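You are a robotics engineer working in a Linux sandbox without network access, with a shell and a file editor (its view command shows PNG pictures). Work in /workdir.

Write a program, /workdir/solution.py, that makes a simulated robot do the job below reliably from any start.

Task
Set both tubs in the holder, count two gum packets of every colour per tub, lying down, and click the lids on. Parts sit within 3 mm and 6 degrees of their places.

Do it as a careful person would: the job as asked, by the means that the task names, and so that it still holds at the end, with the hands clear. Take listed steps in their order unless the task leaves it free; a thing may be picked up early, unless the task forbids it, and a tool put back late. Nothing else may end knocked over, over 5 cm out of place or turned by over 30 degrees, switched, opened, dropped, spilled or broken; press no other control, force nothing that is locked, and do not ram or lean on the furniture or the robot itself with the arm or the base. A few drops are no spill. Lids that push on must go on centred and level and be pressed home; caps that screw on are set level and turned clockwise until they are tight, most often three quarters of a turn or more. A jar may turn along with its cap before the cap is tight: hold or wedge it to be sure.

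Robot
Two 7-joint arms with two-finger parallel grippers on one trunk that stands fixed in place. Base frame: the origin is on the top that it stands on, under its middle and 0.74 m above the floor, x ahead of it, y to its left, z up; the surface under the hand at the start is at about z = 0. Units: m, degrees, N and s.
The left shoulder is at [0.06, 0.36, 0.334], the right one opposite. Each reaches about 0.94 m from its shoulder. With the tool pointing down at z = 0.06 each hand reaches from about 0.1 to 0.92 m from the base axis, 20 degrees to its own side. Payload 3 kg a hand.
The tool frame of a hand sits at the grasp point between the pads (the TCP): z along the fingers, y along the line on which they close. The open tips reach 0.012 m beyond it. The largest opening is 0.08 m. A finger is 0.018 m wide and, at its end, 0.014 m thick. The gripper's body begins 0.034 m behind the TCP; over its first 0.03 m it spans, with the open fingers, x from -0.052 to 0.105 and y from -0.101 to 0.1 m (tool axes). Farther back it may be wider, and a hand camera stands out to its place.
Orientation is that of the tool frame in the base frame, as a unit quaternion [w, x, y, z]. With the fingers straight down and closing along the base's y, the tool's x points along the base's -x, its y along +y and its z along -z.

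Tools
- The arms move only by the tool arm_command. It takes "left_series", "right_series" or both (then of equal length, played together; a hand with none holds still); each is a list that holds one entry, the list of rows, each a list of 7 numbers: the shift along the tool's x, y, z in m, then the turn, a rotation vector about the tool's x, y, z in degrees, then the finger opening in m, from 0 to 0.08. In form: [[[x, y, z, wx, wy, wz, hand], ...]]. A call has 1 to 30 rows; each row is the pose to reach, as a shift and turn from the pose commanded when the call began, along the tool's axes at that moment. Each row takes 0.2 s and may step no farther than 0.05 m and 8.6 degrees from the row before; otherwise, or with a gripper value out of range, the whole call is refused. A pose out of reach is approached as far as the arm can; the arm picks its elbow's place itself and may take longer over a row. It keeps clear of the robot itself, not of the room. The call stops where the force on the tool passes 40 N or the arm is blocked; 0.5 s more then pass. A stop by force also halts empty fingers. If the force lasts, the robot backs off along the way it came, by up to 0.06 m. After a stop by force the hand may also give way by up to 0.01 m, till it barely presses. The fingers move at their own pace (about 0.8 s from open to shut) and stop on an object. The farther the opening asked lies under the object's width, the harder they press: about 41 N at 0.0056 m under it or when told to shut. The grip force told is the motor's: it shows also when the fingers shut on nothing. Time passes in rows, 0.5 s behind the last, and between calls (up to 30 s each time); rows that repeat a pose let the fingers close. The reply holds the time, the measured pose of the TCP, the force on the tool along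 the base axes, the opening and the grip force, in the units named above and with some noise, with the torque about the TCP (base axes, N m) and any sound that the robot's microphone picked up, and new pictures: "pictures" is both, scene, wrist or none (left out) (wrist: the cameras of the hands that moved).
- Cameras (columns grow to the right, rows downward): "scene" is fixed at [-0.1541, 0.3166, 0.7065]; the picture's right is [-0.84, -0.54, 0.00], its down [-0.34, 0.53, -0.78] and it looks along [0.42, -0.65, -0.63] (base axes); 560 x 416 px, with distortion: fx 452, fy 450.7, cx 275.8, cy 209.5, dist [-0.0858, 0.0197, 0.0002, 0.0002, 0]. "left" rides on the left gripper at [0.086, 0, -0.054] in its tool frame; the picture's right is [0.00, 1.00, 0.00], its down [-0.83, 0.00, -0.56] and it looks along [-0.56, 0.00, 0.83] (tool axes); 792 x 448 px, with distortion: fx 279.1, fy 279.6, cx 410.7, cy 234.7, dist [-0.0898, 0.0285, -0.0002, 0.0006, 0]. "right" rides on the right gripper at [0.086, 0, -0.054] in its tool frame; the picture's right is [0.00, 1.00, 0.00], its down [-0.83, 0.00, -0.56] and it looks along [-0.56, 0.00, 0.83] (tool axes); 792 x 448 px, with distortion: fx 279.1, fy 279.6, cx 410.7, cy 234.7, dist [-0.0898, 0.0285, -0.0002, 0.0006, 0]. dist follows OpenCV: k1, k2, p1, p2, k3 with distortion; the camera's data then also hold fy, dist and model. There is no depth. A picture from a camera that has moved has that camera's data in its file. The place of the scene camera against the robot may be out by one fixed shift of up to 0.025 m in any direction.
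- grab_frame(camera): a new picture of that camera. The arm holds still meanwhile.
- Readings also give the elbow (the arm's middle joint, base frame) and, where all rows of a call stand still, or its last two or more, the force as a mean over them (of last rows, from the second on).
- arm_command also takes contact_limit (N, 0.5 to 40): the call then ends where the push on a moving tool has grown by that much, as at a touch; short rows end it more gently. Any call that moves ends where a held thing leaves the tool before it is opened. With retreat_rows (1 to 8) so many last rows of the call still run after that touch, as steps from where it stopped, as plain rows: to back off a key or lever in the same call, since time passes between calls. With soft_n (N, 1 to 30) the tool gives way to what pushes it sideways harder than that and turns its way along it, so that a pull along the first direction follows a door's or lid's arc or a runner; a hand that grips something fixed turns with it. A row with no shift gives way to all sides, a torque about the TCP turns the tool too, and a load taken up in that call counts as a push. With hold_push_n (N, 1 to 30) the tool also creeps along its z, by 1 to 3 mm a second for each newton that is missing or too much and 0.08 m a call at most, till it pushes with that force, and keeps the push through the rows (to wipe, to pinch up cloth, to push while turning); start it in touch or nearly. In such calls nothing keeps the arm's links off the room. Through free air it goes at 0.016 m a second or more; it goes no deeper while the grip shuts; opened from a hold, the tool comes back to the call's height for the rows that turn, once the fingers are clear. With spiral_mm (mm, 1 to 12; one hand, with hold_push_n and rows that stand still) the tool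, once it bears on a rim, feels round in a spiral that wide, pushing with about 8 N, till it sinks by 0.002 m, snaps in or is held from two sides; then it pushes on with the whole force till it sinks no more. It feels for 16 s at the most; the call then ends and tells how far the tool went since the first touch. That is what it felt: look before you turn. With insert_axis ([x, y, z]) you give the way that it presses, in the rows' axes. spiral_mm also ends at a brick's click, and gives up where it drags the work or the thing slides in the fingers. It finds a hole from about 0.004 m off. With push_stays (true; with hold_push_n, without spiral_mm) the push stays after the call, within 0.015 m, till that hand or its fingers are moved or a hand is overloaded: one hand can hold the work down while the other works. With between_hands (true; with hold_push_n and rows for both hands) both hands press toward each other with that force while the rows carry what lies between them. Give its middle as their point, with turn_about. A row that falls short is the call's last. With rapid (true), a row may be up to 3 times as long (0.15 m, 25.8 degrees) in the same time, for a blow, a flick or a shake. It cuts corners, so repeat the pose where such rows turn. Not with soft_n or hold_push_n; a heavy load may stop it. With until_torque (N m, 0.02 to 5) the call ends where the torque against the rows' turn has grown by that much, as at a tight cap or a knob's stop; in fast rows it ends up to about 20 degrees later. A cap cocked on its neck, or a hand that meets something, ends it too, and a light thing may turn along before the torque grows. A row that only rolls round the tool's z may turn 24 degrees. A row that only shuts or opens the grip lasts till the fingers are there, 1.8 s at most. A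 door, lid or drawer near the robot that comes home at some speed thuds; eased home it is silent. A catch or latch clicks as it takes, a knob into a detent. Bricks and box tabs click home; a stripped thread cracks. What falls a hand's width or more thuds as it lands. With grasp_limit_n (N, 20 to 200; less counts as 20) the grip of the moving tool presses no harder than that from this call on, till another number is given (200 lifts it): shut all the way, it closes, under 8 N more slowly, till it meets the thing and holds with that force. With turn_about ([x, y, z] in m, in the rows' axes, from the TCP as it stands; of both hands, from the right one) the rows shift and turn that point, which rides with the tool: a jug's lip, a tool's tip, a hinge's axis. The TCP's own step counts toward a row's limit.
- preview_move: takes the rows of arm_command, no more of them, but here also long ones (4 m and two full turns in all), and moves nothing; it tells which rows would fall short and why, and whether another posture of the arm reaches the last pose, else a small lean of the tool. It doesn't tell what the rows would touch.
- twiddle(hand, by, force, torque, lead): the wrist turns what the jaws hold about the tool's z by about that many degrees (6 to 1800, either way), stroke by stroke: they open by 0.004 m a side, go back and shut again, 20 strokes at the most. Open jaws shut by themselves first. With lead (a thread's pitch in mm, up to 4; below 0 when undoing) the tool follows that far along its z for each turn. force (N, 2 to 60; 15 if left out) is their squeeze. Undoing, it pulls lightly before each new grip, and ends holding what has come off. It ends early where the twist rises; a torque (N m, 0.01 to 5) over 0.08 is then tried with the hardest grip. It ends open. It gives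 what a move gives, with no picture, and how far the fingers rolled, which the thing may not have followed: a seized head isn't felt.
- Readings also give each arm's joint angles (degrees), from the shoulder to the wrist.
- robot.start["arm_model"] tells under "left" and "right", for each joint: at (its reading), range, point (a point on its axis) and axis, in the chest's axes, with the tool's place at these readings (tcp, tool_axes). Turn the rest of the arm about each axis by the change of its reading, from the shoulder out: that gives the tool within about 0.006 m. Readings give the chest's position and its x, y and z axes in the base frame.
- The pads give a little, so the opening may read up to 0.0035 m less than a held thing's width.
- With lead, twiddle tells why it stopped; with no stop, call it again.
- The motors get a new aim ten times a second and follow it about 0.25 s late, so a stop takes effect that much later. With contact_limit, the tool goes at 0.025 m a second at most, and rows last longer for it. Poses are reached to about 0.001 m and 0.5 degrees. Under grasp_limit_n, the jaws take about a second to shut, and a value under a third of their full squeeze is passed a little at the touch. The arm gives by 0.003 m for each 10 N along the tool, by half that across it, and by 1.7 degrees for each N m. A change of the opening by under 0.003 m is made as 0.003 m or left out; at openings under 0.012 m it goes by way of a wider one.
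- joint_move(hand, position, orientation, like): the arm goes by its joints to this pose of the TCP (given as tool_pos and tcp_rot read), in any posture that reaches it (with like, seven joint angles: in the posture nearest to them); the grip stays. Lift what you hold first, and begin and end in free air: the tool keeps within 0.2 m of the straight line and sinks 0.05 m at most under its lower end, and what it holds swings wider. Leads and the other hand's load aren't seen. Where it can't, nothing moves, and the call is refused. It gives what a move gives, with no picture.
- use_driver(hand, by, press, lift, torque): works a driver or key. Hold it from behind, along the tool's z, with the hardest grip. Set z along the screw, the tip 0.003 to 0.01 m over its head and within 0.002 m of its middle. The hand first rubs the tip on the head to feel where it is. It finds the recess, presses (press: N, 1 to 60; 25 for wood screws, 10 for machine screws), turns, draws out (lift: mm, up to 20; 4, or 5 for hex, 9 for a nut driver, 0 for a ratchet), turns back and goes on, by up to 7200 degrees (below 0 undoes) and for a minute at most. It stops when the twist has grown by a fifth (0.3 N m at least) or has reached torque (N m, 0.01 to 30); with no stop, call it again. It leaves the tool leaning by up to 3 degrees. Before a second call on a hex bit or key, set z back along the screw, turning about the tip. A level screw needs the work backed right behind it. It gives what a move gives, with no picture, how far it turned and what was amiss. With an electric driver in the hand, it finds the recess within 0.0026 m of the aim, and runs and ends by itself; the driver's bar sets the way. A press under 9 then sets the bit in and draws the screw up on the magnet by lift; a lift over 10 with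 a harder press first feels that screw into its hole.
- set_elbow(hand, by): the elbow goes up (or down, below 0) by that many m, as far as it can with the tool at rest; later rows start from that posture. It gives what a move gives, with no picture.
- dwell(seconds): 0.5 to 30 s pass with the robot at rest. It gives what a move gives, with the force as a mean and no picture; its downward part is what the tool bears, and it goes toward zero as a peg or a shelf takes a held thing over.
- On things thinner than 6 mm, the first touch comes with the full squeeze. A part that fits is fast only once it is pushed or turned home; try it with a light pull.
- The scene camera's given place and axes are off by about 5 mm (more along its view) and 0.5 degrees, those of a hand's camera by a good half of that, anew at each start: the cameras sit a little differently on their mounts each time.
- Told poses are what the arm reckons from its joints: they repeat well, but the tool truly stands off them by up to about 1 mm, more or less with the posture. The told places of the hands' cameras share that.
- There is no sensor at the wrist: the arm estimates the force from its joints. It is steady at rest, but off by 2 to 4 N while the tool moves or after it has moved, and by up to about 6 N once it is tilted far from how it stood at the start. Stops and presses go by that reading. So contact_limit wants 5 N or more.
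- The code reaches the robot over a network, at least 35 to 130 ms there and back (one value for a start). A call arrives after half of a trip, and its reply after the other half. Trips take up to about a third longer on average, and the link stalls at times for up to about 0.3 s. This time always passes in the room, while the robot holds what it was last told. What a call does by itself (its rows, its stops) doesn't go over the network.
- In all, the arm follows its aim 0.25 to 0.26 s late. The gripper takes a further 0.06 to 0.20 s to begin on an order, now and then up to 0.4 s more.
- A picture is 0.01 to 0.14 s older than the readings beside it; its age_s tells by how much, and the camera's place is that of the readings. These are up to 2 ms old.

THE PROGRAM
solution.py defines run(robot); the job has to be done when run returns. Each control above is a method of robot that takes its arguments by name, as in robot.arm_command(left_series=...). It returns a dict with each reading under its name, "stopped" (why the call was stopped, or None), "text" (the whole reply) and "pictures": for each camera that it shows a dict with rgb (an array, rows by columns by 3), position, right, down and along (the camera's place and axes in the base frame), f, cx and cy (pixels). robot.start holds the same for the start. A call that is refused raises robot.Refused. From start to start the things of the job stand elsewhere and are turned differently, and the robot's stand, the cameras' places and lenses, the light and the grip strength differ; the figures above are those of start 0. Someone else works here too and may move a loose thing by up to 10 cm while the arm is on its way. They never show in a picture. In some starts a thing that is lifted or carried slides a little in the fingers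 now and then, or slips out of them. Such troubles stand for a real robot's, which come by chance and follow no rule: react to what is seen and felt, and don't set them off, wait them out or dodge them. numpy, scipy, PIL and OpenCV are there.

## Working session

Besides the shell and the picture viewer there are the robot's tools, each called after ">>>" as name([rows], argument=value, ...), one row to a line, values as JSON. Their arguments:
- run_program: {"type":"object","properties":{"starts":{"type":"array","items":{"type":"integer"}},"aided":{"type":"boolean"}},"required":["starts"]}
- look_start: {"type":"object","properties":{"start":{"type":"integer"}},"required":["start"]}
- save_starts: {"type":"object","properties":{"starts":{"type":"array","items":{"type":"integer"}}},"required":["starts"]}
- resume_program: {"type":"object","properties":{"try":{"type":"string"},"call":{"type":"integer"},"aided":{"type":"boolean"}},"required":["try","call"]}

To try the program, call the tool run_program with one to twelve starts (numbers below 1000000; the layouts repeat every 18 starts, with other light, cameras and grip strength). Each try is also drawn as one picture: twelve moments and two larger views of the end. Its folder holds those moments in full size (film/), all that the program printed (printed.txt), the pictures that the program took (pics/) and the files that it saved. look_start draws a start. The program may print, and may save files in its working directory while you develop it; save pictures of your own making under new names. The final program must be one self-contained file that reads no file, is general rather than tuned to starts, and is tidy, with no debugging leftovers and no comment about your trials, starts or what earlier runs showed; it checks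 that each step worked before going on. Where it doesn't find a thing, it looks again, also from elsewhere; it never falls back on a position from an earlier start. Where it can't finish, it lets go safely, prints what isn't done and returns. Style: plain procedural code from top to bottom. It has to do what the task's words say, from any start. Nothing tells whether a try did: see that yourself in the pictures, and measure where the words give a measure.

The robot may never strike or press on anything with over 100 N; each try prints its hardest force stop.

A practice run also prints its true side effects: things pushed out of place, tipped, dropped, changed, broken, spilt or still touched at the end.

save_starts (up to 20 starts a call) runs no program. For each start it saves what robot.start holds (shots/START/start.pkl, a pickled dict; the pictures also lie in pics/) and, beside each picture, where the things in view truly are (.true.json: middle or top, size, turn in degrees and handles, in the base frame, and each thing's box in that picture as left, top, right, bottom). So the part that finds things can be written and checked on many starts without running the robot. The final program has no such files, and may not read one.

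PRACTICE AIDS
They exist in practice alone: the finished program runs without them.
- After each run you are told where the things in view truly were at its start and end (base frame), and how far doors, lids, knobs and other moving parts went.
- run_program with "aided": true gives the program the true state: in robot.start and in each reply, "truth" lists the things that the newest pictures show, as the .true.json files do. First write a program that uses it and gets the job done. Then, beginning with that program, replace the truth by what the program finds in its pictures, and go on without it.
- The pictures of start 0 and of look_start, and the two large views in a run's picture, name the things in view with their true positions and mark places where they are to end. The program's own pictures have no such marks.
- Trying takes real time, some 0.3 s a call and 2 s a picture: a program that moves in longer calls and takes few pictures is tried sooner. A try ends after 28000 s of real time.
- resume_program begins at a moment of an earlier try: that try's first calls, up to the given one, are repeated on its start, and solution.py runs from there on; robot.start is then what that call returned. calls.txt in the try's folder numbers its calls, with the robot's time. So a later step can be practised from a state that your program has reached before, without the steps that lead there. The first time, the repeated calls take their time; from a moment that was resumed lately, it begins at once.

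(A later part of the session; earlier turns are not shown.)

>>> run_program(starts=[270,271,273,275,277,278,279,281,283,284,286,287], aided=true)

```text
start 270: the program ran to its end; ended at 1791 s after 616 calls; force stops 0; side effects: none; picture: runs/027_start270/film.png
truly, at the start (base frame, m): clear gum tub middle [0.068, -0.132, 0.033], turned -137.0 degrees; thick gum packet middle [0.167, -0.552, 0.019], turned 23.0 degrees; thick gum packet middle [0.185, -0.594, 0.019], turned 23.0 degrees; thick gum packet middle [0.313, -0.121, 0.019], turned -1.0 degrees; thick gum packet middle [0.392, -0.03, 0.019], turned -1.0 degrees; thick gum packet middle [0.391, -0.076, 0.019], turned -1.0 degrees; thick gum packet middle [0.391, -0.122, 0.019], turned -1.0 degrees; thick gum packet middle [0.315, 0.017, 0.019], turned -1.0 degrees; thick gum packet middle [0.314, -0.029, 0.019], turned -1.0 degrees; clear gum tub middle [0.418, -0.436, 0.033], turned 5.0 degrees; thick gum packet middle [0.222, -0.679, 0.019], turned 23.0 degrees; thick gum packet middle [0.294, -0.648, 0.019], turned 23.0 degrees; thick gum packet middle [0.239, -0.521, 0.019], turned 23.0 degrees; thick gum packet middle [0.257, -0.563, 0.019], turned 23.0 degrees; thick gum packet middle [0.204, -0.637, 0.019], turned 23.0 degrees; thick gum packet middle [0.275, -0.606, 0.019], turned 23.0 degrees
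truly, at the end (base frame, m): thick gum packet middle [0.167, -0.552, 0.019], turned 23.0 degrees; thick gum packet middle [0.185, -0.594, 0.019], turned 23.0 degrees; clear gum tub middle [0.32, -0.383, 0.041], turned -90.0 degrees; thick gum packet middle [0.222, -0.679, 0.019], turned 23.0 degrees; thick gum packet middle [0.294, -0.648, 0.019], turned 23.0 degrees; thick gum packet middle [0.239, -0.521, 0.019], turned 23.0 degrees; thick gum packet middle [0.257, -0.563, 0.019], turned 23.0 degrees; thick gum packet middle [0.204, -0.637, 0.019], turned 23.0 degrees; thick gum packet middle [0.275, -0.606, 0.019], turned 23.0 degrees; red tub lid middle [0.32, -0.383, 0.076], turned -90.0 degrees; red tub lid middle [0.321, -0.277, 0.076], turned -90.0 degrees; wooden lollipop rack middle [0.29, 0.755, 0.016], turned -90.0 degrees; wooden gum rack middle [0.23, -0.6, 0.007], turned -67.0 degrees
Both tubs are filled and closed.
calls 616 pics 161 real 2595s cpu 550s setbacks 7 ['85 the tub is not in the left hand', '132 the tub does not go into its pocket', '172 a tub is not where it was', '205 the tub is not in the right hand']

start 271: the program ran to its end; ended at 1141 s after 433 calls; force stops 0; side effects: none; picture: runs/027_start271/film.png
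truly, at the start (base frame, m): clear gum tub middle [0.426, 0.146, 0.033], turned -165.0 degrees; thick gum packet middle [0.256, -0.291, 0.019], turned 36.0 degrees; thick gum packet middle [0.283, -0.328, 0.019], turned 36.0 degrees; thick gum packet middle [0.226, 0.19, 0.019], turned 2.0 degrees; thick gum packet middle [0.3, 0.285, 0.019], turned 2.0 degrees; thick gum packet middle [0.302, 0.239, 0.019], turned 2.0 degrees; thick gum packet middle [0.304, 0.193, 0.019], turned 2.0 degrees; thick gum packet middle [0.221, 0.328, 0.019], turned 2.0 degrees; thick gum packet middle [0.222, 0.282, 0.019], turned 2.0 degrees; clear gum tub middle [0.495, -0.058, 0.033], turned -81.0 degrees; thick gum packet middle [0.338, -0.402, 0.019], turned 36.0 degrees; thick gum packet middle [0.401, -0.356, 0.019], turned 36.0 degrees; thick gum packet middle [0.319, -0.245, 0.019], turned 36.0 degrees; thick gum packet middle [0.346, -0.282, 0.019], turned 36.0 degrees; thick gum packet middle [0.311, -0.365, 0.019], turned 36.0 degrees; thick gum packet middle [0.373, -0.319, 0.019], turned 36.0 degrees
truly, at the end (base frame, m): clear gum tub middle [0.321, -0.082, 0.041], turned -90.0 degrees; thick gum packet middle [0.256, -0.291, 0.019], turned 36.0 degrees; thick gum packet middle [0.283, -0.328, 0.019], turned 36.0 degrees; thick gum packet middle [0.226, 0.19, 0.019], turned 2.0 degrees; thick gum packet middle [0.3, 0.285, 0.019], turned 2.0 degrees; thick gum packet middle [0.302, 0.239, 0.019], turned 2.0 degrees; thick gum packet middle [0.304, 0.193, 0.019], turned 2.0 degrees; thick gum packet middle [0.221, 0.328, 0.019], turned 2.0 degrees; thick gum packet middle [0.222, 0.282, 0.019], turned 2.0 degrees; clear gum tub middle [0.321, 0.021, 0.041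], turned -90.0 degrees; thick gum packet middle [0.338, -0.402, 0.019], turned 36.0 degrees; thick gum packet middle [0.401, -0.356, 0.019], turned 36.0 degrees; thick gum packet middle [0.319, -0.245, 0.019], turned 36.0 degrees; thick gum packet middle [0.346, -0.282, 0.019], turned 36.0 degrees; thick gum packet middle [0.311, -0.365, 0.019], turned 36.0 degrees; thick gum packet middle [0.373, -0.319, 0.019], turned 36.0 degrees
Both tubs are filled and closed.
calls 433 pics 123 real 2075s cpu 403s setbacks 4 ['95 the tub is not in the right hand', '186 the tub is not in the right hand', '294 the tub is not in the left hand', '326 the tub is not in the left hand']

start 273: the program ran to its end; ended at 472 s after 214 calls; force stops 0; side effects: none; picture: runs/027_start273/film.png
truly, at the start (base frame, m): clear gum tub middle [0.062, 0.151, 0.033], turned -113.0 degrees; thick gum packet middle [0.396, -0.075, 0.019], turned 2.0 degrees; thick gum packet middle [0.398, -0.121, 0.019], turned 2.0 degrees; thick gum packet middle [0.308, 0.259, 0.019], turned -2.0 degrees; thick gum packet middle [0.388, 0.349, 0.019], turned -2.0 degrees; thick gum packet middle [0.387, 0.303, 0.019], turned -2.0 degrees; thick gum packet middle [0.386, 0.257, 0.019], turned -2.0 degrees; thick gum packet middle [0.312, 0.397, 0.019], turned -2.0 degrees; thick gum packet middle [0.31, 0.351, 0.019], turned -2.0 degrees; clear gum tub middle [0.204, -0.35, 0.033], turned -12.0 degrees; thick gum packet middle [0.401, -0.213, 0.019], turned 2.0 degrees; thick gum packet middle [0.479, -0.21, 0.019], turned 2.0 degrees; thick gum packet middle [0.474, -0.072, 0.019], turned 2.0 degrees; thick gum packet middle [0.476, -0.118, 0.019], turned 2.0 degrees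; thick gum packet middle [0.399, -0.167, 0.019], turned 2.0 degrees; thick gum packet middle [0.477, -0.164, 0.019], turned 2.0 degrees
truly, at the end (base frame, m): clear gum tub middle [0.321, 0.122, 0.041], turned 90.0 degrees; thick gum packet middle [0.396, -0.075, 0.019], turned 2.0 degrees; thick gum packet middle [0.398, -0.121, 0.019], turned 2.0 degrees; thick gum packet middle [0.312, 0.397, 0.019], turned -2.0 degrees; thick gum packet middle [0.31, 0.351, 0.019], turned -2.0 degrees; clear gum tub middle [0.321, 0.017, 0.041], turned 90.0 degrees; thick gum packet middle [0.401, -0.213, 0.019], turned 2.0 degrees; thick gum packet middle [0.479, -0.21, 0.019], turned 2.0 degrees; thick gum packet middle [0.476, -0.118, 0.019], turned 2.0 degrees; thick gum packet middle [0.399, -0.167, 0.019], turned 2.0 degrees; thick gum packet middle [0.477, -0.164, 0.019], turned 2.0 degrees; thick gum packet middle [0.309, 0.305, 0.019], turned -2.0 degrees; thick gum packet middle [0.39, 0.395, 0.019], turned -2.0 degrees; red tub lid middle [0.321, 0.017, 0.076], turned -90.0 degrees; red tub lid middle [0.321, 0.122, 0.076], turned 90.0 degrees; lollipop middle [0.289, 0.612, 0.053], turned 58.0 degrees
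Both tubs are filled and closed.
calls 214 pics 52 real 686s cpu 82s setbacks 1 ['164 the lid is not in the left hand']

start 275: the program ran to its end; ended at 630 s after 258 calls; force stops 0; side effects: none; picture: runs/027_start275/film.png
truly, at the start (base frame, m): clear gum tub middle [0.362, 0.022, 0.033], turned -7.0 degrees; thick gum packet middle [0.208, -0.215, 0.019], turned -10.0 degrees; thick gum packet middle [0.2, -0.261, 0.019], turned -10.0 degrees; thick gum packet middle [0.254, 0.156, 0.019], turned 1.0 degrees; thick gum packet middle [0.331, 0.249, 0.019], turned 1.0 degrees; thick gum packet middle [0.331, 0.203, 0.019], turned 1.0 degrees; thick gum packet middle [0.332, 0.157, 0.019], turned 1.0 degrees; thick gum packet middle [0.252, 0.294, 0.019], turned 1.0 degrees; thick gum packet middle [0.253, 0.248, 0.019], turned 1.0 degrees; clear gum tub middle [0.473, -0.271, 0.033], turned -84.0 degrees; thick gum packet middle [0.184, -0.351, 0.019], turned -10.0 degrees; thick gum packet middle [0.261, -0.365, 0.019], turned -10.0 degrees; thick gum packet middle [0.285, -0.229, 0.019], turned -10.0 degrees; thick gum packet middle [0.277, -0.274, 0.019], turned -10.0 degrees; thick gum packet middle [0.192, -0.306, 0.019], turned -10.0 degrees; thick gum packet middle [0.269, -0.319, 0.019], turned -10.0 degrees
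truly, at the end (base frame, m): clear gum tub middle [0.271, 0.023, 0.041], turned -90.0 degrees; thick gum packet middle [0.208, -0.215, 0.019], turned -10.0 degrees; thick gum packet middle [0.2, -0.261, 0.019], turned -10.0 degrees; thick gum packet middle [0.254, 0.156, 0.019], turned 1.0 degrees; thick gum packet middle [0.331, 0.249, 0.019], turned 1.0 degrees; thick gum packet middle [0.331, 0.203, 0.019], turned 1.0 degrees; thick gum packet middle [0.332, 0.157, 0.019], turned 1.0 degrees; thick gum packet middle [0.252, 0.294, 0.019], turned 1.0 degrees; thick gum packet middle [0.253, 0.248, 0.019], turned 1.0 degrees; clear gum tub middle [0.271, -0.081, 0.041], turned 90.0 degrees; thick gum packet middle [0.184, -0.351, 0.019], turned -10.0 degrees; thick gum packet middle [0.261, -0.365, 0.019], turned -10.0 degrees; thick gum packet middle [0.285, -0.229, 0.019], turned -10.0 degrees; thick gum packet middle [0.277, -0.274, 0.019], turned -10.0 degrees; thick gum packet middle [0.192, -0.306, 0.019], turned -10.0 degrees; thick gum packet middle [0.269, -0.319, 0.019], turned -10.0 degrees
Both tubs are filled and closed.
calls 258 pics 66 real 994s cpu 144s setbacks 1 ['81 the tub is not in the left hand']

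start 277: the program ran to its end; ended at 1002 s after 351 calls; force stops 1, the hardest at 40 N; side effects: none; picture: runs/027_start277/film.png
truly, at the start (base frame, m): clear gum tub middle [0.408, -0.415, 0.033], turned 99.0 degrees; thick gum packet middle [0.231, -0.575, 0.019], turned -26.0 degrees; thick gum packet middle [0.211, -0.616, 0.019], turned -26.0 degrees; thick gum packet middle [0.263, -0.259, 0.019], turned 24.0 degrees; thick gum packet middle [0.298, -0.143, 0.019], turned 24.0 degrees; thick gum packet middle [0.316, -0.185, 0.019], turned 24.0 degrees; thick gum packet middle [0.335, -0.227, 0.019], turned 24.0 degrees; thick gum packet middle [0.208, -0.132, 0.019], turned 24.0 degrees; thick gum packet middle [0.226, -0.174, 0.019], turned 24.0 degrees; clear gum tub middle [0.45, -0.664, 0.033], turned -17.0 degrees; thick gum packet middle [0.171, -0.699, 0.019], turned -26.0 degrees; thick gum packet middle [0.241, -0.733, 0.019], turned -26.0 degrees; thick gum packet middle [0.302, -0.609, 0.019], turned -26.0 degrees; thick gum packet middle [0.281, -0.65, 0.019], turned -26.0 degrees; thick gum packet middle [0.191, -0.657, 0.019], turned -26.0 degrees; thick gum packet middle [0.261, -0.692, 0.019], turned -26.0 degrees
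truly, at the end (base frame, m): clear gum tub middle [0.319, -0.377, 0.041], turned 90.0 degrees; thick gum packet middle [0.231, -0.575, 0.019], turned -26.0 degrees; thick gum packet middle [0.211, -0.616, 0.019], turned -26.0 degrees; thick gum packet middle [0.263, -0.259, 0.019], turned 24.0 degrees; thick gum packet middle [0.298, -0.143, 0.019], turned 24.0 degrees; thick gum packet middle [0.316, -0.185, 0.019], turned 24.0 degrees; thick gum packet middle [0.335, -0.227, 0.019], turned 24.0 degrees; thick gum packet middle [0.208, -0.132, 0.019], turned 24.0 degrees; thick gum packet middle [0.226, -0.174, 0.019], turned 24.0 degrees; clear gum tub middle [0.32, -0.482, 0.041], turned -90.0 degrees; thick gum packet middle [0.171, -0.699, 0.019], turned -26.0 degrees; thick gum packet middle [0.241, -0.733, 0.019], turned -26.0 degrees; thick gum packet middle [0.302, -0.609, 0.019], turned -26.0 degrees; thick gum packet middle [0.281, -0.65, 0.019], turned -26.0 degrees; thick gum packet middle [0.191, -0.657, 0.019], turned -26.0 degrees; thick gum packet middle [0.261, -0.692, 0.019], turned -26.0 degrees
Not done: a lid is not on
calls 351 pics 106 real 1935s cpu 372s setbacks 11 ['102 the lid is not in the left hand', '139 the lid is not in the right hand', '171 the lid is not in the right hand', '204 the lid is not in the right hand']

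start 278: the program ran to its end; ended at 880 s after 269 calls; force stops 0; side effects: none; picture: runs/027_start278/film.png
truly, at the start (base frame, m): clear gum tub middle [0.45, -0.51, 0.033], turned -120.0 degrees; thick gum packet middle [0.132, -0.622, 0.019], turned 36.0 degrees; thick gum packet middle [0.159, -0.659, 0.019], turned 36.0 degrees; thick gum packet middle [0.194, -0.269, 0.019], turned 21.0 degrees; thick gum packet middle [0.233, -0.155, 0.019], turned 21.0 degrees; thick gum packet middle [0.25, -0.198, 0.019], turned 21.0 degrees; thick gum packet middle [0.266, -0.241, 0.019], turned 21.0 degrees; clear gum tub middle [0.41, -0.668, 0.033], turned -77.0 degrees; thick gum packet middle [0.213, -0.733, 0.019], turned 36.0 degrees; thick gum packet middle [0.276, -0.687, 0.019], turned 36.0 degrees; thick gum packet middle [0.195, -0.576, 0.019], turned 36.0 degrees; thick gum packet middle [0.222, -0.613, 0.019], turned 36.0 degrees; thick gum packet middle [0.186, -0.696, 0.019], turned 36.0 degrees; thick gum packet middle [0.249, -0.65, 0.019], turned 36.0 degrees; thick gum packet middle [0.177, -0.226, 0.019], turned 21.0 degrees; thick gum packet middle [0.217, -0.112, 0.019], turned 21.0 degrees
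truly, at the end (base frame, m): clear gum tub middle [0.193, -0.433, 0.029], turned 77.0 degrees; thick gum packet middle [0.132, -0.622, 0.019], turned 36.0 degrees; thick gum packet middle [0.159, -0.659, 0.019], turned 36.0 degrees; thick gum packet middle [0.194, -0.269, 0.019], turned 21.0 degrees; thick gum packet middle [0.233, -0.155, 0.019], turned 21.0 degrees; thick gum packet middle [0.25, -0.198, 0.019], turned 21.0 degrees; thick gum packet middle [0.266, -0.241, 0.019], turned 21.0 degrees; thick gum packet middle [0.144, -0.14, 0.019], turned 21.0 degrees; thick gum packet middle [0.16, -0.183, 0.019], turned 21.0 degrees; clear gum tub middle [0.238, -0.534, 0.041], turned 116.0 degrees; thick gum packet middle [0.213, -0.733, 0.019], turned 36.0 degrees; thick gum packet middle [0.276, -0.687, 0.019], turned 36.0 degrees; thick gum packet middle [0.195, -0.576, 0.019], turned 36.0 degrees; thick gum packet middle [0.22, -0.615, 0.019], turned 36.0 degrees; thick gum packet middle [0.186, -0.696, 0.019], turned 36.0 degrees; thick gum packet middle [0.249, -0.65, 0.019], turned 36.0 degrees
Not done: a tub is not in the holder; nothing is packed
calls 269 pics 90 real 2075s cpu 513s setbacks 7 ['70 the tub is not in the right hand', '102 the tub is not in the right hand', '134 the tub is not in the right hand', '156 the tub is not in the right hand']

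start 279: the program ran to its end; ended at 684 s after 270 calls; force stops 0; side effects: none; picture: runs/027_start279/film.png
truly, at the start (base frame, m): clear gum tub middle [0.466, -0.131, 0.033], turned 139.0 degrees; thick gum packet middle [0.291, -0.319, 0.019], turned 0.0 degrees; thick gum packet middle [0.291, -0.365, 0.019], turned 0.0 degrees; thick gum packet middle [0.224, 0.108, 0.019], turned -9.0 degrees; thick gum packet middle [0.315, 0.187, 0.019], turned -9.0 degrees; thick gum packet middle [0.308, 0.141, 0.019], turned -9.0 degrees; thick gum packet middle [0.301, 0.096, 0.019], turned -9.0 degrees; thick gum packet middle [0.245, 0.244, 0.019], turned -9.0 degrees; thick gum packet middle [0.238, 0.198, 0.019], turned -9.0 degrees; clear gum tub middle [0.188, -0.539, 0.033], turned 164.0 degrees; thick gum packet middle [0.291, -0.457, 0.019], turned 0.0 degrees; thick gum packet middle [0.369, -0.457, 0.019], turned 0.0 degrees; thick gum packet middle [0.369, -0.319, 0.019], turned 0.0 degrees; thick gum packet middle [0.369, -0.365, 0.019], turned 0.0 degrees; thick gum packet middle [0.291, -0.411, 0.019], turned 0.0 degrees; thick gum packet middle [0.369, -0.411, 0.019], turned 0.0 degrees
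truly, at the end (base frame, m): clear gum tub middle [0.321, -0.182, 0.041], turned 90.0 degrees; thick gum packet middle [0.291, -0.319, 0.019], turned 0.0 degrees; thick gum packet middle [0.291, -0.365, 0.019], turned 0.0 degrees; thick gum packet middle [0.315, 0.187, 0.019], turned -9.0 degrees; thick gum packet middle [0.308, 0.141, 0.019], turned -9.0 degrees; thick gum packet middle [0.301, 0.096, 0.019], turned -9.0 degrees; clear gum tub middle [0.321, -0.078, 0.041], turned -90.0 degrees; thick gum packet middle [0.291, -0.457, 0.019], turned 0.0 degrees; thick gum packet middle [0.369, -0.457, 0.019], turned 0.0 degrees; thick gum packet middle [0.369, -0.319, 0.019], turned 0.0 degrees; thick gum packet middle [0.369, -0.365, 0.019], turned 0.0 degrees; thick gum packet middle [0.291, -0.411, 0.019], turned 0.0 degrees; thick gum packet middle [0.369, -0.411, 0.019], turned 0.0 degrees; thick gum packet middle [0.322, 0.232, 0.019], turned -9.0 degrees; red tub lid middle [0.321, -0.078, 0.076], turned -90.0 degrees; red tub lid middle [0.321, -0.182, 0.076], turned -90.0 degrees
Both tubs are filled and closed.
calls 270 pics 73 real 1077s cpu 189s setbacks 2 ['69 the tub is not in the left hand', '183 the tub is not in the left hand']

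start 281: the program ran to its end; ended at 1118 s after 402 calls; force stops 0; side effects: none; picture: runs/027_start281/film.png
truly, at the start (base frame, m): clear gum tub middle [0.403, 0.188, 0.033], turned 33.0 degrees; thick gum packet middle [0.268, -0.248, 0.019], turned -7.0 degrees; thick gum packet middle [0.263, -0.293, 0.019], turned -7.0 degrees; thick gum packet middle [0.17, 0.142, 0.019], turned -8.0 degrees; thick gum packet middle [0.261, 0.222, 0.019], turned -8.0 degrees; thick gum packet middle [0.254, 0.176, 0.019], turned -8.0 degrees; thick gum packet middle [0.248, 0.131, 0.019], turned -8.0 degrees; thick gum packet middle [0.191, 0.279, 0.019], turned -8.0 degrees; thick gum packet middle [0.184, 0.233, 0.019], turned -8.0 degrees; clear gum tub middle [0.194, -0.029, 0.033], turned 40.0 degrees; thick gum packet middle [0.252, -0.385, 0.019], turned -7.0 degrees; thick gum packet middle [0.329, -0.394, 0.019], turned -7.0 degrees; thick gum packet middle [0.346, -0.257, 0.019], turned -7.0 degrees; thick gum packet middle [0.34, -0.303, 0.019], turned -7.0 degrees; thick gum packet middle [0.257, -0.339, 0.019], turned -7.0 degrees; thick gum packet middle [0.335, -0.348, 0.019], turned -7.0 degrees
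truly, at the end (base frame, m): clear gum tub middle [0.321, -0.081, 0.041], turned 90.0 degrees; thick gum packet middle [0.268, -0.248, 0.019], turned -7.0 degrees; thick gum packet middle [0.263, -0.293, 0.019], turned -7.0 degrees; thick gum packet middle [0.17, 0.142, 0.019], turned -8.0 degrees; thick gum packet middle [0.261, 0.222, 0.019], turned -8.0 degrees; thick gum packet middle [0.254, 0.176, 0.019], turned -8.0 degrees; thick gum packet middle [0.248, 0.131, 0.019], turned -8.0 degrees; thick gum packet middle [0.191, 0.279, 0.019], turned -8.0 degrees; thick gum packet middle [0.184, 0.233, 0.019], turned -8.0 degrees; clear gum tub middle [0.321, 0.021, 0.041], turned -90.0 degrees; thick gum packet middle [0.252, -0.385, 0.019], turned -7.0 degrees; thick gum packet middle [0.329, -0.394, 0.019], turned -7.0 degrees; thick gum packet middle [0.346, -0.257, 0.019], turned -8.0 degrees; thick gum packet middle [0.341, -0.303, 0.019], turned -7.0 degrees; thick gum packet middle [0.257, -0.339, 0.019], turned -7.0 degrees; thick gum packet middle [0.335, -0.348, 0.019], turned -7.0 degrees
Both tubs are filled and closed.
calls 402 pics 118 real 2032s cpu 380s setbacks 6 ['76 the tub is not in the right hand', '98 the tub is not in the right hand', '131 the tub is not in the right hand', '153 the tub is not in the right hand']

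start 283: the program ran to its end; ended at 811 s after 310 calls; force stops 0; side effects: none; picture: runs/027_start283/film.png
truly, at the start (base frame, m): clear gum tub middle [0.397, -0.191, 0.033], turned 92.0 degrees; thick gum packet middle [0.205, -0.413, 0.019], turned -20.0 degrees; thick gum packet middle [0.189, -0.456, 0.019], turned -20.0 degrees; thick gum packet middle [0.275, -0.022, 0.019], turned 37.0 degrees; thick gum packet middle [0.281, 0.099, 0.019], turned 37.0 degrees; thick gum packet middle [0.309, 0.062, 0.019], turned 37.0 degrees; thick gum packet middle [0.337, 0.026, 0.019], turned 37.0 degrees; thick gum packet middle [0.192, 0.088, 0.019], turned 37.0 degrees; thick gum packet middle [0.22, 0.051, 0.019], turned 37.0 degrees; clear gum tub middle [0.155, -0.193, 0.033], turned -91.0 degrees; thick gum packet middle [0.232, -0.569, 0.019], turned -20.0 degrees; thick gum packet middle [0.278, -0.439, 0.019], turned -20.0 degrees; thick gum packet middle [0.263, -0.483, 0.019], turned -20.0 degrees; thick gum packet middle [0.247, -0.526, 0.019], turned -20.0 degrees; thick gum packet middle [0.247, 0.015, 0.019], turned 37.0 degrees; thick gum packet middle [0.253, 0.135, 0.019], turned 37.0 degrees
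truly, at the end (base frame, m): clear gum tub middle [0.32, -0.177, 0.041], turned -91.0 degrees; thick gum packet middle [0.205, -0.413, 0.019], turned -20.0 degrees; thick gum packet middle [0.189, -0.456, 0.019], turned -20.0 degrees; thick gum packet middle [0.275, -0.022, 0.019], turned 37.0 degrees; thick gum packet middle [0.281, 0.099, 0.019], turned 37.0 degrees; thick gum packet middle [0.309, 0.062, 0.019], turned 37.0 degrees; thick gum packet middle [0.337, 0.026, 0.019], turned 37.0 degrees; thick gum packet middle [0.192, 0.088, 0.019], turned 37.0 degrees; thick gum packet middle [0.22, 0.051, 0.019], turned 37.0 degrees; clear gum tub middle [0.321, -0.283, 0.041], turned 90.0 degrees; thick gum packet middle [0.158, -0.543, 0.019], turned -20.0 degrees; thick gum packet middle [0.232, -0.569, 0.019], turned -20.0 degrees; thick gum packet middle [0.278, -0.439, 0.019], turned -20.0 degrees; thick gum packet middle [0.263, -0.483, 0.019], turned -20.0 degrees; thick gum packet middle [0.174, -0.499, 0.019], turned -20.0 degrees; thick gum packet middle [0.247, -0.526, 0.019], turned -20.0 degrees
Both tubs are filled and closed.
calls 310 pics 83 real 1411s cpu 218s setbacks 5 ['118 the lid is not in the right hand', '171 the lid is not in the left hand', '214 the lid is not in the left hand', '240 the fingertips did not touch as planned']

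start 284: the program ran to its end; ended at 1431 s after 431 calls; force stops 0; side effects: none; picture: runs/027_start284/film.png
truly, at the start (base frame, m): clear gum tub middle [0.42, 0.092, 0.033], turned 30.0 degrees; thick gum packet middle [0.25, -0.317, 0.019], turned 0.0 degrees; thick gum packet middle [0.25, -0.363, 0.019], turned 0.0 degrees; thick gum packet middle [0.241, 0.109, 0.019], turned 0.0 degrees; thick gum packet middle [0.319, 0.201, 0.019], turned 0.0 degrees; thick gum packet middle [0.319, 0.155, 0.019], turned 0.0 degrees; thick gum packet middle [0.319, 0.109, 0.019], turned 0.0 degrees; thick gum packet middle [0.241, 0.247, 0.019], turned 0.0 degrees; thick gum packet middle [0.241, 0.201, 0.019], turned 0.0 degrees; clear gum tub middle [0.37, -0.106, 0.033], turned -156.0 degrees; thick gum packet middle [0.251, -0.455, 0.019], turned 0.0 degrees; thick gum packet middle [0.329, -0.455, 0.019], turned 0.0 degrees; thick gum packet middle [0.328, -0.317, 0.019], turned 0.0 degrees; thick gum packet middle [0.328, -0.363, 0.019], turned 0.0 degrees; thick gum packet middle [0.251, -0.409, 0.019], turned 0.0 degrees; thick gum packet middle [0.329, -0.409, 0.019], turned 0.0 degrees
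truly, at the end (base frame, m): clear gum tub middle [0.27, -0.138, 0.047], turned 90.0 degrees; thick gum packet middle [0.25, -0.317, 0.019], turned 0.0 degrees; thick gum packet middle [0.25, -0.363, 0.019], turned 0.0 degrees; thick gum packet middle [0.238, 0.108, 0.019], turned 0.0 degrees; thick gum packet middle [0.319, 0.202, 0.019], turned 0.0 degrees; thick gum packet middle [0.375, 0.156, 0.015], turned 2.0 degrees; thick gum packet middle [0.318, 0.109, 0.019], turned 0.0 degrees; thick gum packet middle [0.241, 0.247, 0.019], turned 0.0 degrees; thick gum packet middle [0.241, 0.201, 0.019], turned 0.0 degrees; clear gum tub middle [0.396, -0.153, 0.039], turned -39.0 degrees; thick gum packet middle [0.251, -0.455, 0.019], turned 0.0 degrees; thick gum packet middle [0.329, -0.455, 0.019], turned 0.0 degrees; thick gum packet middle [0.328, -0.317, 0.019], turned 0.0 degrees; thick gum packet middle [0.328, -0.363, 0.019], turned 0.0 degrees; thick gum packet middle [0.251, -0.409, 0.019], turned 0.0 degrees; thick gum packet middle [0.329, -0.409, 0.019], turned 0.0 degrees
Not done: a tub is not in the holder; nothing is packed
calls 431 pics 140 real 2372s cpu 535s setbacks 7 ['69 the tub is not in the left hand', '101 the tub is not in the left hand', '193 the tub is not in the left hand', '280 the tub is not in the left hand']

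start 286: the program ran to its end; ended at 1468 s after 496 calls; force stops 0; side effects: none; picture: runs/027_start286/film.png
truly, at the start (base frame, m): clear gum tub middle [0.335, 0.05, 0.033], turned -150.0 degrees; thick gum packet middle [0.202, -0.238, 0.019], turned 8.0 degrees; thick gum packet middle [0.208, -0.284, 0.019], turned 8.0 degrees; thick gum packet middle [0.103, 0.114, 0.019], turned -3.0 degrees; thick gum packet middle [0.186, 0.202, 0.019], turned -3.0 degrees; thick gum packet middle [0.183, 0.156, 0.019], turned -3.0 degrees; thick gum packet middle [0.181, 0.11, 0.019], turned -3.0 degrees; thick gum packet middle [0.11, 0.252, 0.019], turned -3.0 degrees; thick gum packet middle [0.108, 0.206, 0.019], turned -3.0 degrees; clear gum tub middle [0.347, -0.134, 0.033], turned -131.0 degrees; thick gum packet middle [0.22, -0.375, 0.019], turned 8.0 degrees; thick gum packet middle [0.297, -0.365, 0.019], turned 8.0 degrees; thick gum packet middle [0.279, -0.228, 0.019], turned 8.0 degrees; thick gum packet middle [0.285, -0.274, 0.019], turned 8.0 degrees; thick gum packet middle [0.214, -0.33, 0.019], turned 8.0 degrees; thick gum packet middle [0.291, -0.319, 0.019], turned 8.0 degrees
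truly, at the end (base frame, m): clear gum tub middle [0.22, -0.131, 0.041], turned 90.0 degrees; thick gum packet middle [0.202, -0.238, 0.019], turned 8.0 degrees; thick gum packet middle [0.208, -0.284, 0.019], turned 8.0 degrees; thick gum packet middle [0.103, 0.114, 0.019], turned -3.0 degrees; thick gum packet middle [0.181, 0.11, 0.019], turned -3.0 degrees; thick gum packet middle [0.11, 0.252, 0.019], turned -3.0 degrees; thick gum packet middle [0.108, 0.206, 0.019], turned -3.0 degrees; clear gum tub middle [0.221, -0.027, 0.041], turned -90.0 degrees; thick gum packet middle [0.22, -0.375, 0.019], turned 8.0 degrees; thick gum packet middle [0.297, -0.365, 0.019], turned 8.0 degrees; thick gum packet middle [0.279, -0.228, 0.019], turned 8.0 degrees; thick gum packet middle [0.285, -0.274, 0.019], turned 8.0 degrees; thick gum packet middle [0.214, -0.33, 0.019], turned 8.0 degrees; thick gum packet middle [0.291, -0.319, 0.019], turned 8.0 degrees; thick gum packet middle [0.105, 0.16, 0.019], turned -3.0 degrees; red tub lid middle [0.22, -0.131, 0.076], turned -90.0 degrees
Both tubs are filled and closed.
calls 496 pics 142 real 2460s cpu 563s setbacks 6 ['71 the tub is not in the right hand', '114 the tub is not in the right hand', '136 a tub is not where it was', '200 the tub is not in the right hand']

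start 287: the program ran to its end; ended at 831 s after 319 calls; force stops 0; side effects: none; picture: runs/027_start287/film.png
truly, at the start (base frame, m): clear gum tub middle [0.22, 0.062, 0.033], turned -141.0 degrees; thick gum packet middle [0.271, -0.216, 0.019], turned 8.0 degrees; thick gum packet middle [0.277, -0.262, 0.019], turned 8.0 degrees; thick gum packet middle [0.251, 0.214, 0.019], turned -11.0 degrees; thick gum packet middle [0.346, 0.289, 0.019], turned -11.0 degrees; thick gum packet middle [0.337, 0.244, 0.019], turned -11.0 degrees; thick gum packet middle [0.328, 0.199, 0.019], turned -11.0 degrees; thick gum packet middle [0.278, 0.35, 0.019], turned -11.0 degrees; thick gum packet middle [0.269, 0.305, 0.019], turned -11.0 degrees; clear gum tub middle [0.42, 0.092, 0.033], turned -95.0 degrees; thick gum packet middle [0.29, -0.353, 0.019], turned 8.0 degrees; thick gum packet middle [0.367, -0.343, 0.019], turned 8.0 degrees; thick gum packet middle [0.349, -0.206, 0.019], turned 8.0 degrees; thick gum packet middle [0.355, -0.252, 0.019], turned 8.0 degrees; thick gum packet middle [0.283, -0.308, 0.019], turned 8.0 degrees; thick gum packet middle [0.361, -0.297, 0.019], turned 8.0 degrees
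truly, at the end (base frame, m): clear gum tub middle [0.32, -0.082, 0.041], turned 90.0 degrees; thick gum packet middle [0.271, -0.216, 0.019], turned 8.0 degrees; thick gum packet middle [0.277, -0.262, 0.019], turned 8.0 degrees; thick gum packet middle [0.251, 0.214, 0.019], turned -11.0 degrees; thick gum packet middle [0.346, 0.289, 0.019], turned -11.0 degrees; thick gum packet middle [0.337, 0.244, 0.019], turned -11.0 degrees; thick gum packet middle [0.328, 0.199, 0.019], turned -11.0 degrees; thick gum packet middle [0.278, 0.35, 0.019], turned -11.0 degrees; thick gum packet middle [0.269, 0.305, 0.019], turned -11.0 degrees; clear gum tub middle [0.32, 0.023, 0.041], turned 90.0 degrees; thick gum packet middle [0.29, -0.353, 0.019], turned 8.0 degrees; thick gum packet middle [0.367, -0.343, 0.019], turned 8.0 degrees; thick gum packet middle [0.349, -0.206, 0.019], turned 8.0 degrees; thick gum packet middle [0.355, -0.252, 0.019], turned 8.0 degrees; thick gum packet middle [0.283, -0.308, 0.019], turned 8.0 degrees; thick gum packet middle [0.361, -0.297, 0.019], turned 8.0 degrees
Both tubs are filled and closed.
calls 319 pics 90 real 1524s cpu 265s setbacks 4 ['69 the tub is not in the left hand', '93 a tub is not where it was', '122 the tub is not in the right hand', '144 the tub is not in the right hand']
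```

```bash
cd /workdir; cat dev/build.sh; wc -l dev/{head,geo,kin1,see,plan,job,debug}.py; grep '!!!!!\|==' runs/027_start277/log.txt | tail -30; echo; grep '!!!!!\|==' runs/027_start278/log.txt | tail -30; echo; grep '!!!!!\|==' runs/027_start284/log.txt | tail -30
```

```text
#!/bin/bash
cd /workdir; cat dev/head.py dev/geo.py dev/kin1.py dev/see.py dev/plan.py dev/job.py > solution.py
[ "$1" = final ] || cat dev/debug.py >> solution.py
python3 -c "import ast;ast.parse(open('solution.py').read())" && wc solution.py
    9 dev/head.py
  192 dev/geo.py
   50 dev/kin1.py
  364 dev/see.py
  479 dev/plan.py
  714 dev/job.py
   94 dev/debug.py
 1902 total
== easing ('lid', '(0.4818 -0.3051 0.0160 y123.0)', ('right', (0.012, 0, 240), 0), np.float64(4.8), '(0.4553 -0.3053 0.0366 y135.0)') 2s
== come_down ('lid', '(0.4818 -0.3051 0.0160 y123.0)', ('right', (0.012, 0, 240), 0), np.float64(4.8), '(0.4553 -0.3053 0.0366 y135.0)')
!!!!! Setback: the right hand was held up
===== close_tub
== easing ('lid', '(0.4811 -0.3045 0.0160 y123.5)', ('right', (0.02, 40, 0, 0, 0, 0.0), 0), np.float64(0.0), '(0.4481 -0.3045 0.0160 y123.5)') 11s
== come_down ('lid', '(0.4811 -0.3045 0.0160 y123.5)', ('right', (0.02, 40, 0, 0, 0, 0.0), 0), np.float64(0.0), '(0.4481 -0.3045 0.0160 y123.5)')
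== easing ('lid', '(0.4471 -0.3022 0.0160 y123.8)', ('right', (0.012, 0, 240), 0), np.float64(11.6), '(0.4553 -0.3053 0.0366 y135.0)') 3s
== come_down ('lid', '(0.4471 -0.3022 0.0160 y123.8)', ('right', (0.012, 0, 240), 0), np.float64(11.6), '(0.4553 -0.3053 0.0366 y135.0)')
!!!!! Setback: the right hand was held up
===== close_tub
== easing ('lid', '(0.4465 -0.3018 0.0160 y123.4)', ('right', (0.02, 20, 0, 0, 0, 0.0), 0), np.float64(0.0), '(0.4795 -0.3018 0.0160 y123.4)') 9s
== come_down ('lid', '(0.4465 -0.3018 0.0160 y123.4)', ('right', (0.02, 20, 0, 0, 0, 0.0), 0), np.float64(0.0), '(0.4795 -0.3018 0.0160 y123.4)')
== easing ('lid', '(0.4790 -0.3029 0.0160 y123.4)', ('right', (0.012, 0, 240), 0), np.float64(5.0), '(0.4553 -0.3053 0.0366 y135.0)') 3s
== come_down ('lid', '(0.4790 -0.3029 0.0160 y123.4)', ('right', (0.012, 0, 240), 0), np.float64(5.0), '(0.4553 -0.3053 0.0366 y135.0)')
!!!!! Setback: the right hand was held up
===== close_tub
== easing ('lid', '(0.4787 -0.3026 0.0160 y123.3)', ('right', (0.02, 60, 0, 0, 0, 0.0), 0), np.float64(0.3), '(0.4614 -0.3126 0.0160 y123.3)') 21s
== come_down ('lid', '(0.4787 -0.3026 0.0160 y123.3)', ('right', (0.02, 60, 0, 0, 0, 0.0), 0), np.float64(0.3), '(0.4614 -0.3126 0.0160 y123.3)')
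== easing ('lid', '(0.4632 -0.3125 0.0160 y123.6)', ('right', (0.012, 0, 240), 0), np.float64(6.7), '(0.4553 -0.3053 0.0366 y135.0)') 2s
== come_down ('lid', '(0.4632 -0.3125 0.0160 y123.6)', ('right', (0.012, 0, 240), 0), np.float64(6.7), '(0.4553 -0.3053 0.0366 y135.0)')
!!!!! Setback: the right hand was held up
===== close_tub
== easing ('lid', '(0.4624 -0.3123 0.0160 y123.3)', ('right', (0.02, 20, 0, 0, 0, 0.0), 0), np.float64(0.0), '(0.4910 -0.2958 0.0160 y123.3)') 9s
== come_down ('lid', '(0.4624 -0.3123 0.0160 y123.3)', ('right', (0.02, 20, 0, 0, 0, 0.0), 0), np.float64(0.0), '(0.4910 -0.2958 0.0160 y123.3)')
== easing ('lid', '(0.4912 -0.2963 0.0160 y123.5)', ('right', (0.012, 0, 240), 0), np.float64(4.7), '(0.4553 -0.3053 0.0366 y135.0)') 2s
== come_down ('lid', '(0.4912 -0.2963 0.0160 y123.5)', ('right', (0.012, 0, 240), 0), np.float64(4.7), '(0.4553 -0.3053 0.0366 y135.0)')
!!!!! Setback: the right hand was held up
===== tidy_rack
===== tidy_rack
!!!!! Not done: a lid is not on

!!!!! Setback: the tub is not in the right hand
===== find_again
== made out ('tub', '(0.2236 -0.4408 0.0290 y76.4)', 'up', array([ 0., -1., -0.]), 0.97, 'err[-1.5 0.0 0.0 mm -0.6 deg tilt 90]') 28s
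== made out ('tub', '(0.2242 -0.4405 0.0290 y76.4)', 'up', array([-0.,  1.,  0.]), 0.97, 'err[-0.8 0.3 0.0 mm -0.6 deg tilt 90]') 27s
== found tub (0.2242 -0.4405 0.0290 y76.4) tilt 90 0.97 err[-0.8 0.3 0.0 mm -0.6 deg tilt 90] 55s
===== seat_tub
== easing None 99s
== easing ('tub', '(0.4044 -0.6290 0.0290 y111.2)', ('right', (0.004, 180, 150), 0), np.float64(2.6), '(0.3670 -0.6500 0.0390 y0.0)') 2s
== come_down ('tub', '(0.4044 -0.6290 0.0290 y111.2)', ('right', (0.004, 180, 150), 0), np.float64(2.6), '(0.3670 -0.6500 0.0390 y0.0)')
===== set_down right
===== find_again
== made out ('tub', '(0.4358 -0.6583 0.0390 y126.9)', 'up', array([-1., -0.,  0.]), 0.91, 'err[1.8 0.7 0.0 mm -53.1 deg tilt 90]') 26s
== made out ('tub', '(0.3680 -0.6582 0.0390 y42.7)', 'up', array([-1.,  0.,  0.]), 0.89, 'err[-0.0 0.8 0.0 mm 42.7 deg tilt 90]') 24s
== found tub (0.3680 -0.6582 0.0390 y42.7) tilt 90 0.89 err[-0.0 0.8 0.0 mm 42.7 deg tilt 90] 50s
== easing None 88s
== easing ('tub', '(0.3680 -0.6582 0.0390 y42.7)', ('right', (0.012, 180, 60), 0), np.float64(3.3), '(0.4000 -0.6500 0.0000 y0.0)') 2s
== come_down ('tub', '(0.3680 -0.6582 0.0390 y42.7)', ('right', (0.012, 180, 60), 0), np.float64(3.3), '(0.4000 -0.6500 0.0000 y0.0)')
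===== set_down right
!!!!! Setback: the tub is not in the right hand
===== find_again
== made out ('tub', '(0.2472 -0.5283 0.0098 y118.1)', 'up', array([-0.02,  0.39,  0.92]), 0.88, 'err[-0.8 0.2 -0.8 mm 0.1 deg tilt 23]') 25s
== made out ('tub', '(0.2483 -0.5285 0.0105 y118.8)', 'up', array([-0.01,  0.38,  0.93]), 0.95, 'err[0.5 0.2 0.0 mm 0.8 deg tilt 23]') 24s
== found tub (0.2483 -0.5285 0.0105 y118.8) tilt 22 0.95 err[0.5 0.2 0.0 mm 0.8 deg tilt 23] 49s
===== seat_tub
== come_down ('tub', '(0.2483 -0.5285 0.0105 y118.8)', ('right', (0.08, 0, 20, 0, -0.01, 0.0), 0), np.float64(8.0), 'None')
!!!!! Setback: the right hand was held up
===== seat_tub
== come_down ('tub', '(0.2475 -0.5284 0.0105 y117.8)', ('right', (0.08, 0, 20, 0, 0, 0.0), 0), np.float64(7.7), 'None')
!!!!! Setback: the right hand was held up
!!!!! Not done: a tub is not in the holder; nothing is packed

== made out ('tub', '(0.3426 0.1714 0.0712 y70.4)', 'up', array([-0.92, -0.21, -0.33]), 0.6, 'err[3.4 0.0 5.4 mm 28.4 deg tilt 12]') 26s
== found tub (0.3426 0.1714 0.0712 y70.4) tilt 109 0.60 err[3.4 0.0 5.4 mm 28.4 deg tilt 12] 50s
===== seat_tub
== easing ('tub', '(0.3426 0.1714 0.0712 y70.4)', ('left', (0.012, 0, 315), 0), np.float64(4.5), '(0.4500 0.2000 0.0000 y45.0)') 3s
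== come_down ('tub', '(0.3426 0.1714 0.0712 y70.4)', ('left', (0.012, 0, 315), 0), np.float64(4.5), '(0.4500 0.2000 0.0000 y45.0)')
===== set_down left
===== find_again
== made out ('tub', '(0.4143 0.1690 0.0390 y44.8)', 'up', array([-1.,  0.,  0.]), 0.86, 'err[0.4 0.4 0.0 mm -51.2 deg tilt 90]') 24s
== found tub (0.4143 0.1690 0.0390 y44.8) tilt 90 0.86 err[0.4 0.4 0.0 mm -51.2 deg tilt 90] 24s
== easing ('tub', '(0.4143 0.1690 0.0390 y44.8)', ('left', (0.012, 180, 45), 0), np.float64(1.6), '(0.4500 0.2000 0.0000 y45.0)') 2s
== come_down ('tub', '(0.4143 0.1690 0.0390 y44.8)', ('left', (0.012, 180, 45), 0), np.float64(1.6), '(0.4500 0.2000 0.0000 y45.0)')
!!!!! Setback: a tub is not where it was
===== find_again
== made out ('tub', '(0.4716 0.1445 0.0390 y138.4)', 'up', array([-1., -0.,  0.]), 0.93, 'err[0.8 -0.2 0.0 mm -86.6 deg tilt 90]') 24s
== made out ('tub', '(0.4720 0.1444 0.0390 y28.7)', 'up', array([-1., -0.,  0.]), 0.9, 'err[1.0 -0.1 0.0 mm -16.3 deg tilt 90]') 20s
== found tub (0.4720 0.1444 0.0390 y28.7) tilt 90 0.90 err[1.0 -0.1 0.0 mm -16.3 deg tilt 90] 44s
===== seat_tub
== easing ('tub', '(0.4720 0.1444 0.0390 y28.7)', ('left', (0.012, 180, 60), 0), np.float64(2.3), '(0.4500 0.2000 0.0000 y45.0)') 2s
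== come_down ('tub', '(0.4720 0.1444 0.0390 y28.7)', ('left', (0.012, 180, 60), 0), np.float64(2.3), '(0.4500 0.2000 0.0000 y45.0)')
===== set_down left
===== find_again
== made out ('tub', '(0.4521 0.1998 0.0000 y44.8)', 'up', array([ 0., -0.,  1.]), 0.83, 'err[1.1 -0.2 0.0 mm -0.2 deg tilt 0]') 22s
== found tub (0.4521 0.1998 0.0000 y44.8) tilt 0 0.83 err[1.1 -0.2 0.0 mm -0.2 deg tilt 0] 22s
== come_down ('tub', '(0.4521 0.1998 0.0000 y44.8)', ('left', (0.08, 0, 0, 0, 0, 0.0), 0), np.float64(0.4), 'None')
== DROP tub back 0.000
!!!!! Setback: the tub is not in the left hand
===== find_again
== made out ('tub', '(0.2714 -0.1440 0.0150 y90.1)', 'up', array([-0.18, -0.01,  0.98]), 0.88, 'err[1.1 -0.0 0.4 mm 0.1 deg tilt 11]') 24s
== found tub (0.2714 -0.1440 0.0150 y90.1) tilt 10 0.88 err[1.1 -0.0 0.4 mm 0.1 deg tilt 11] 24s
!!!!! Not done: a tub is not in the holder; nothing is packed
```

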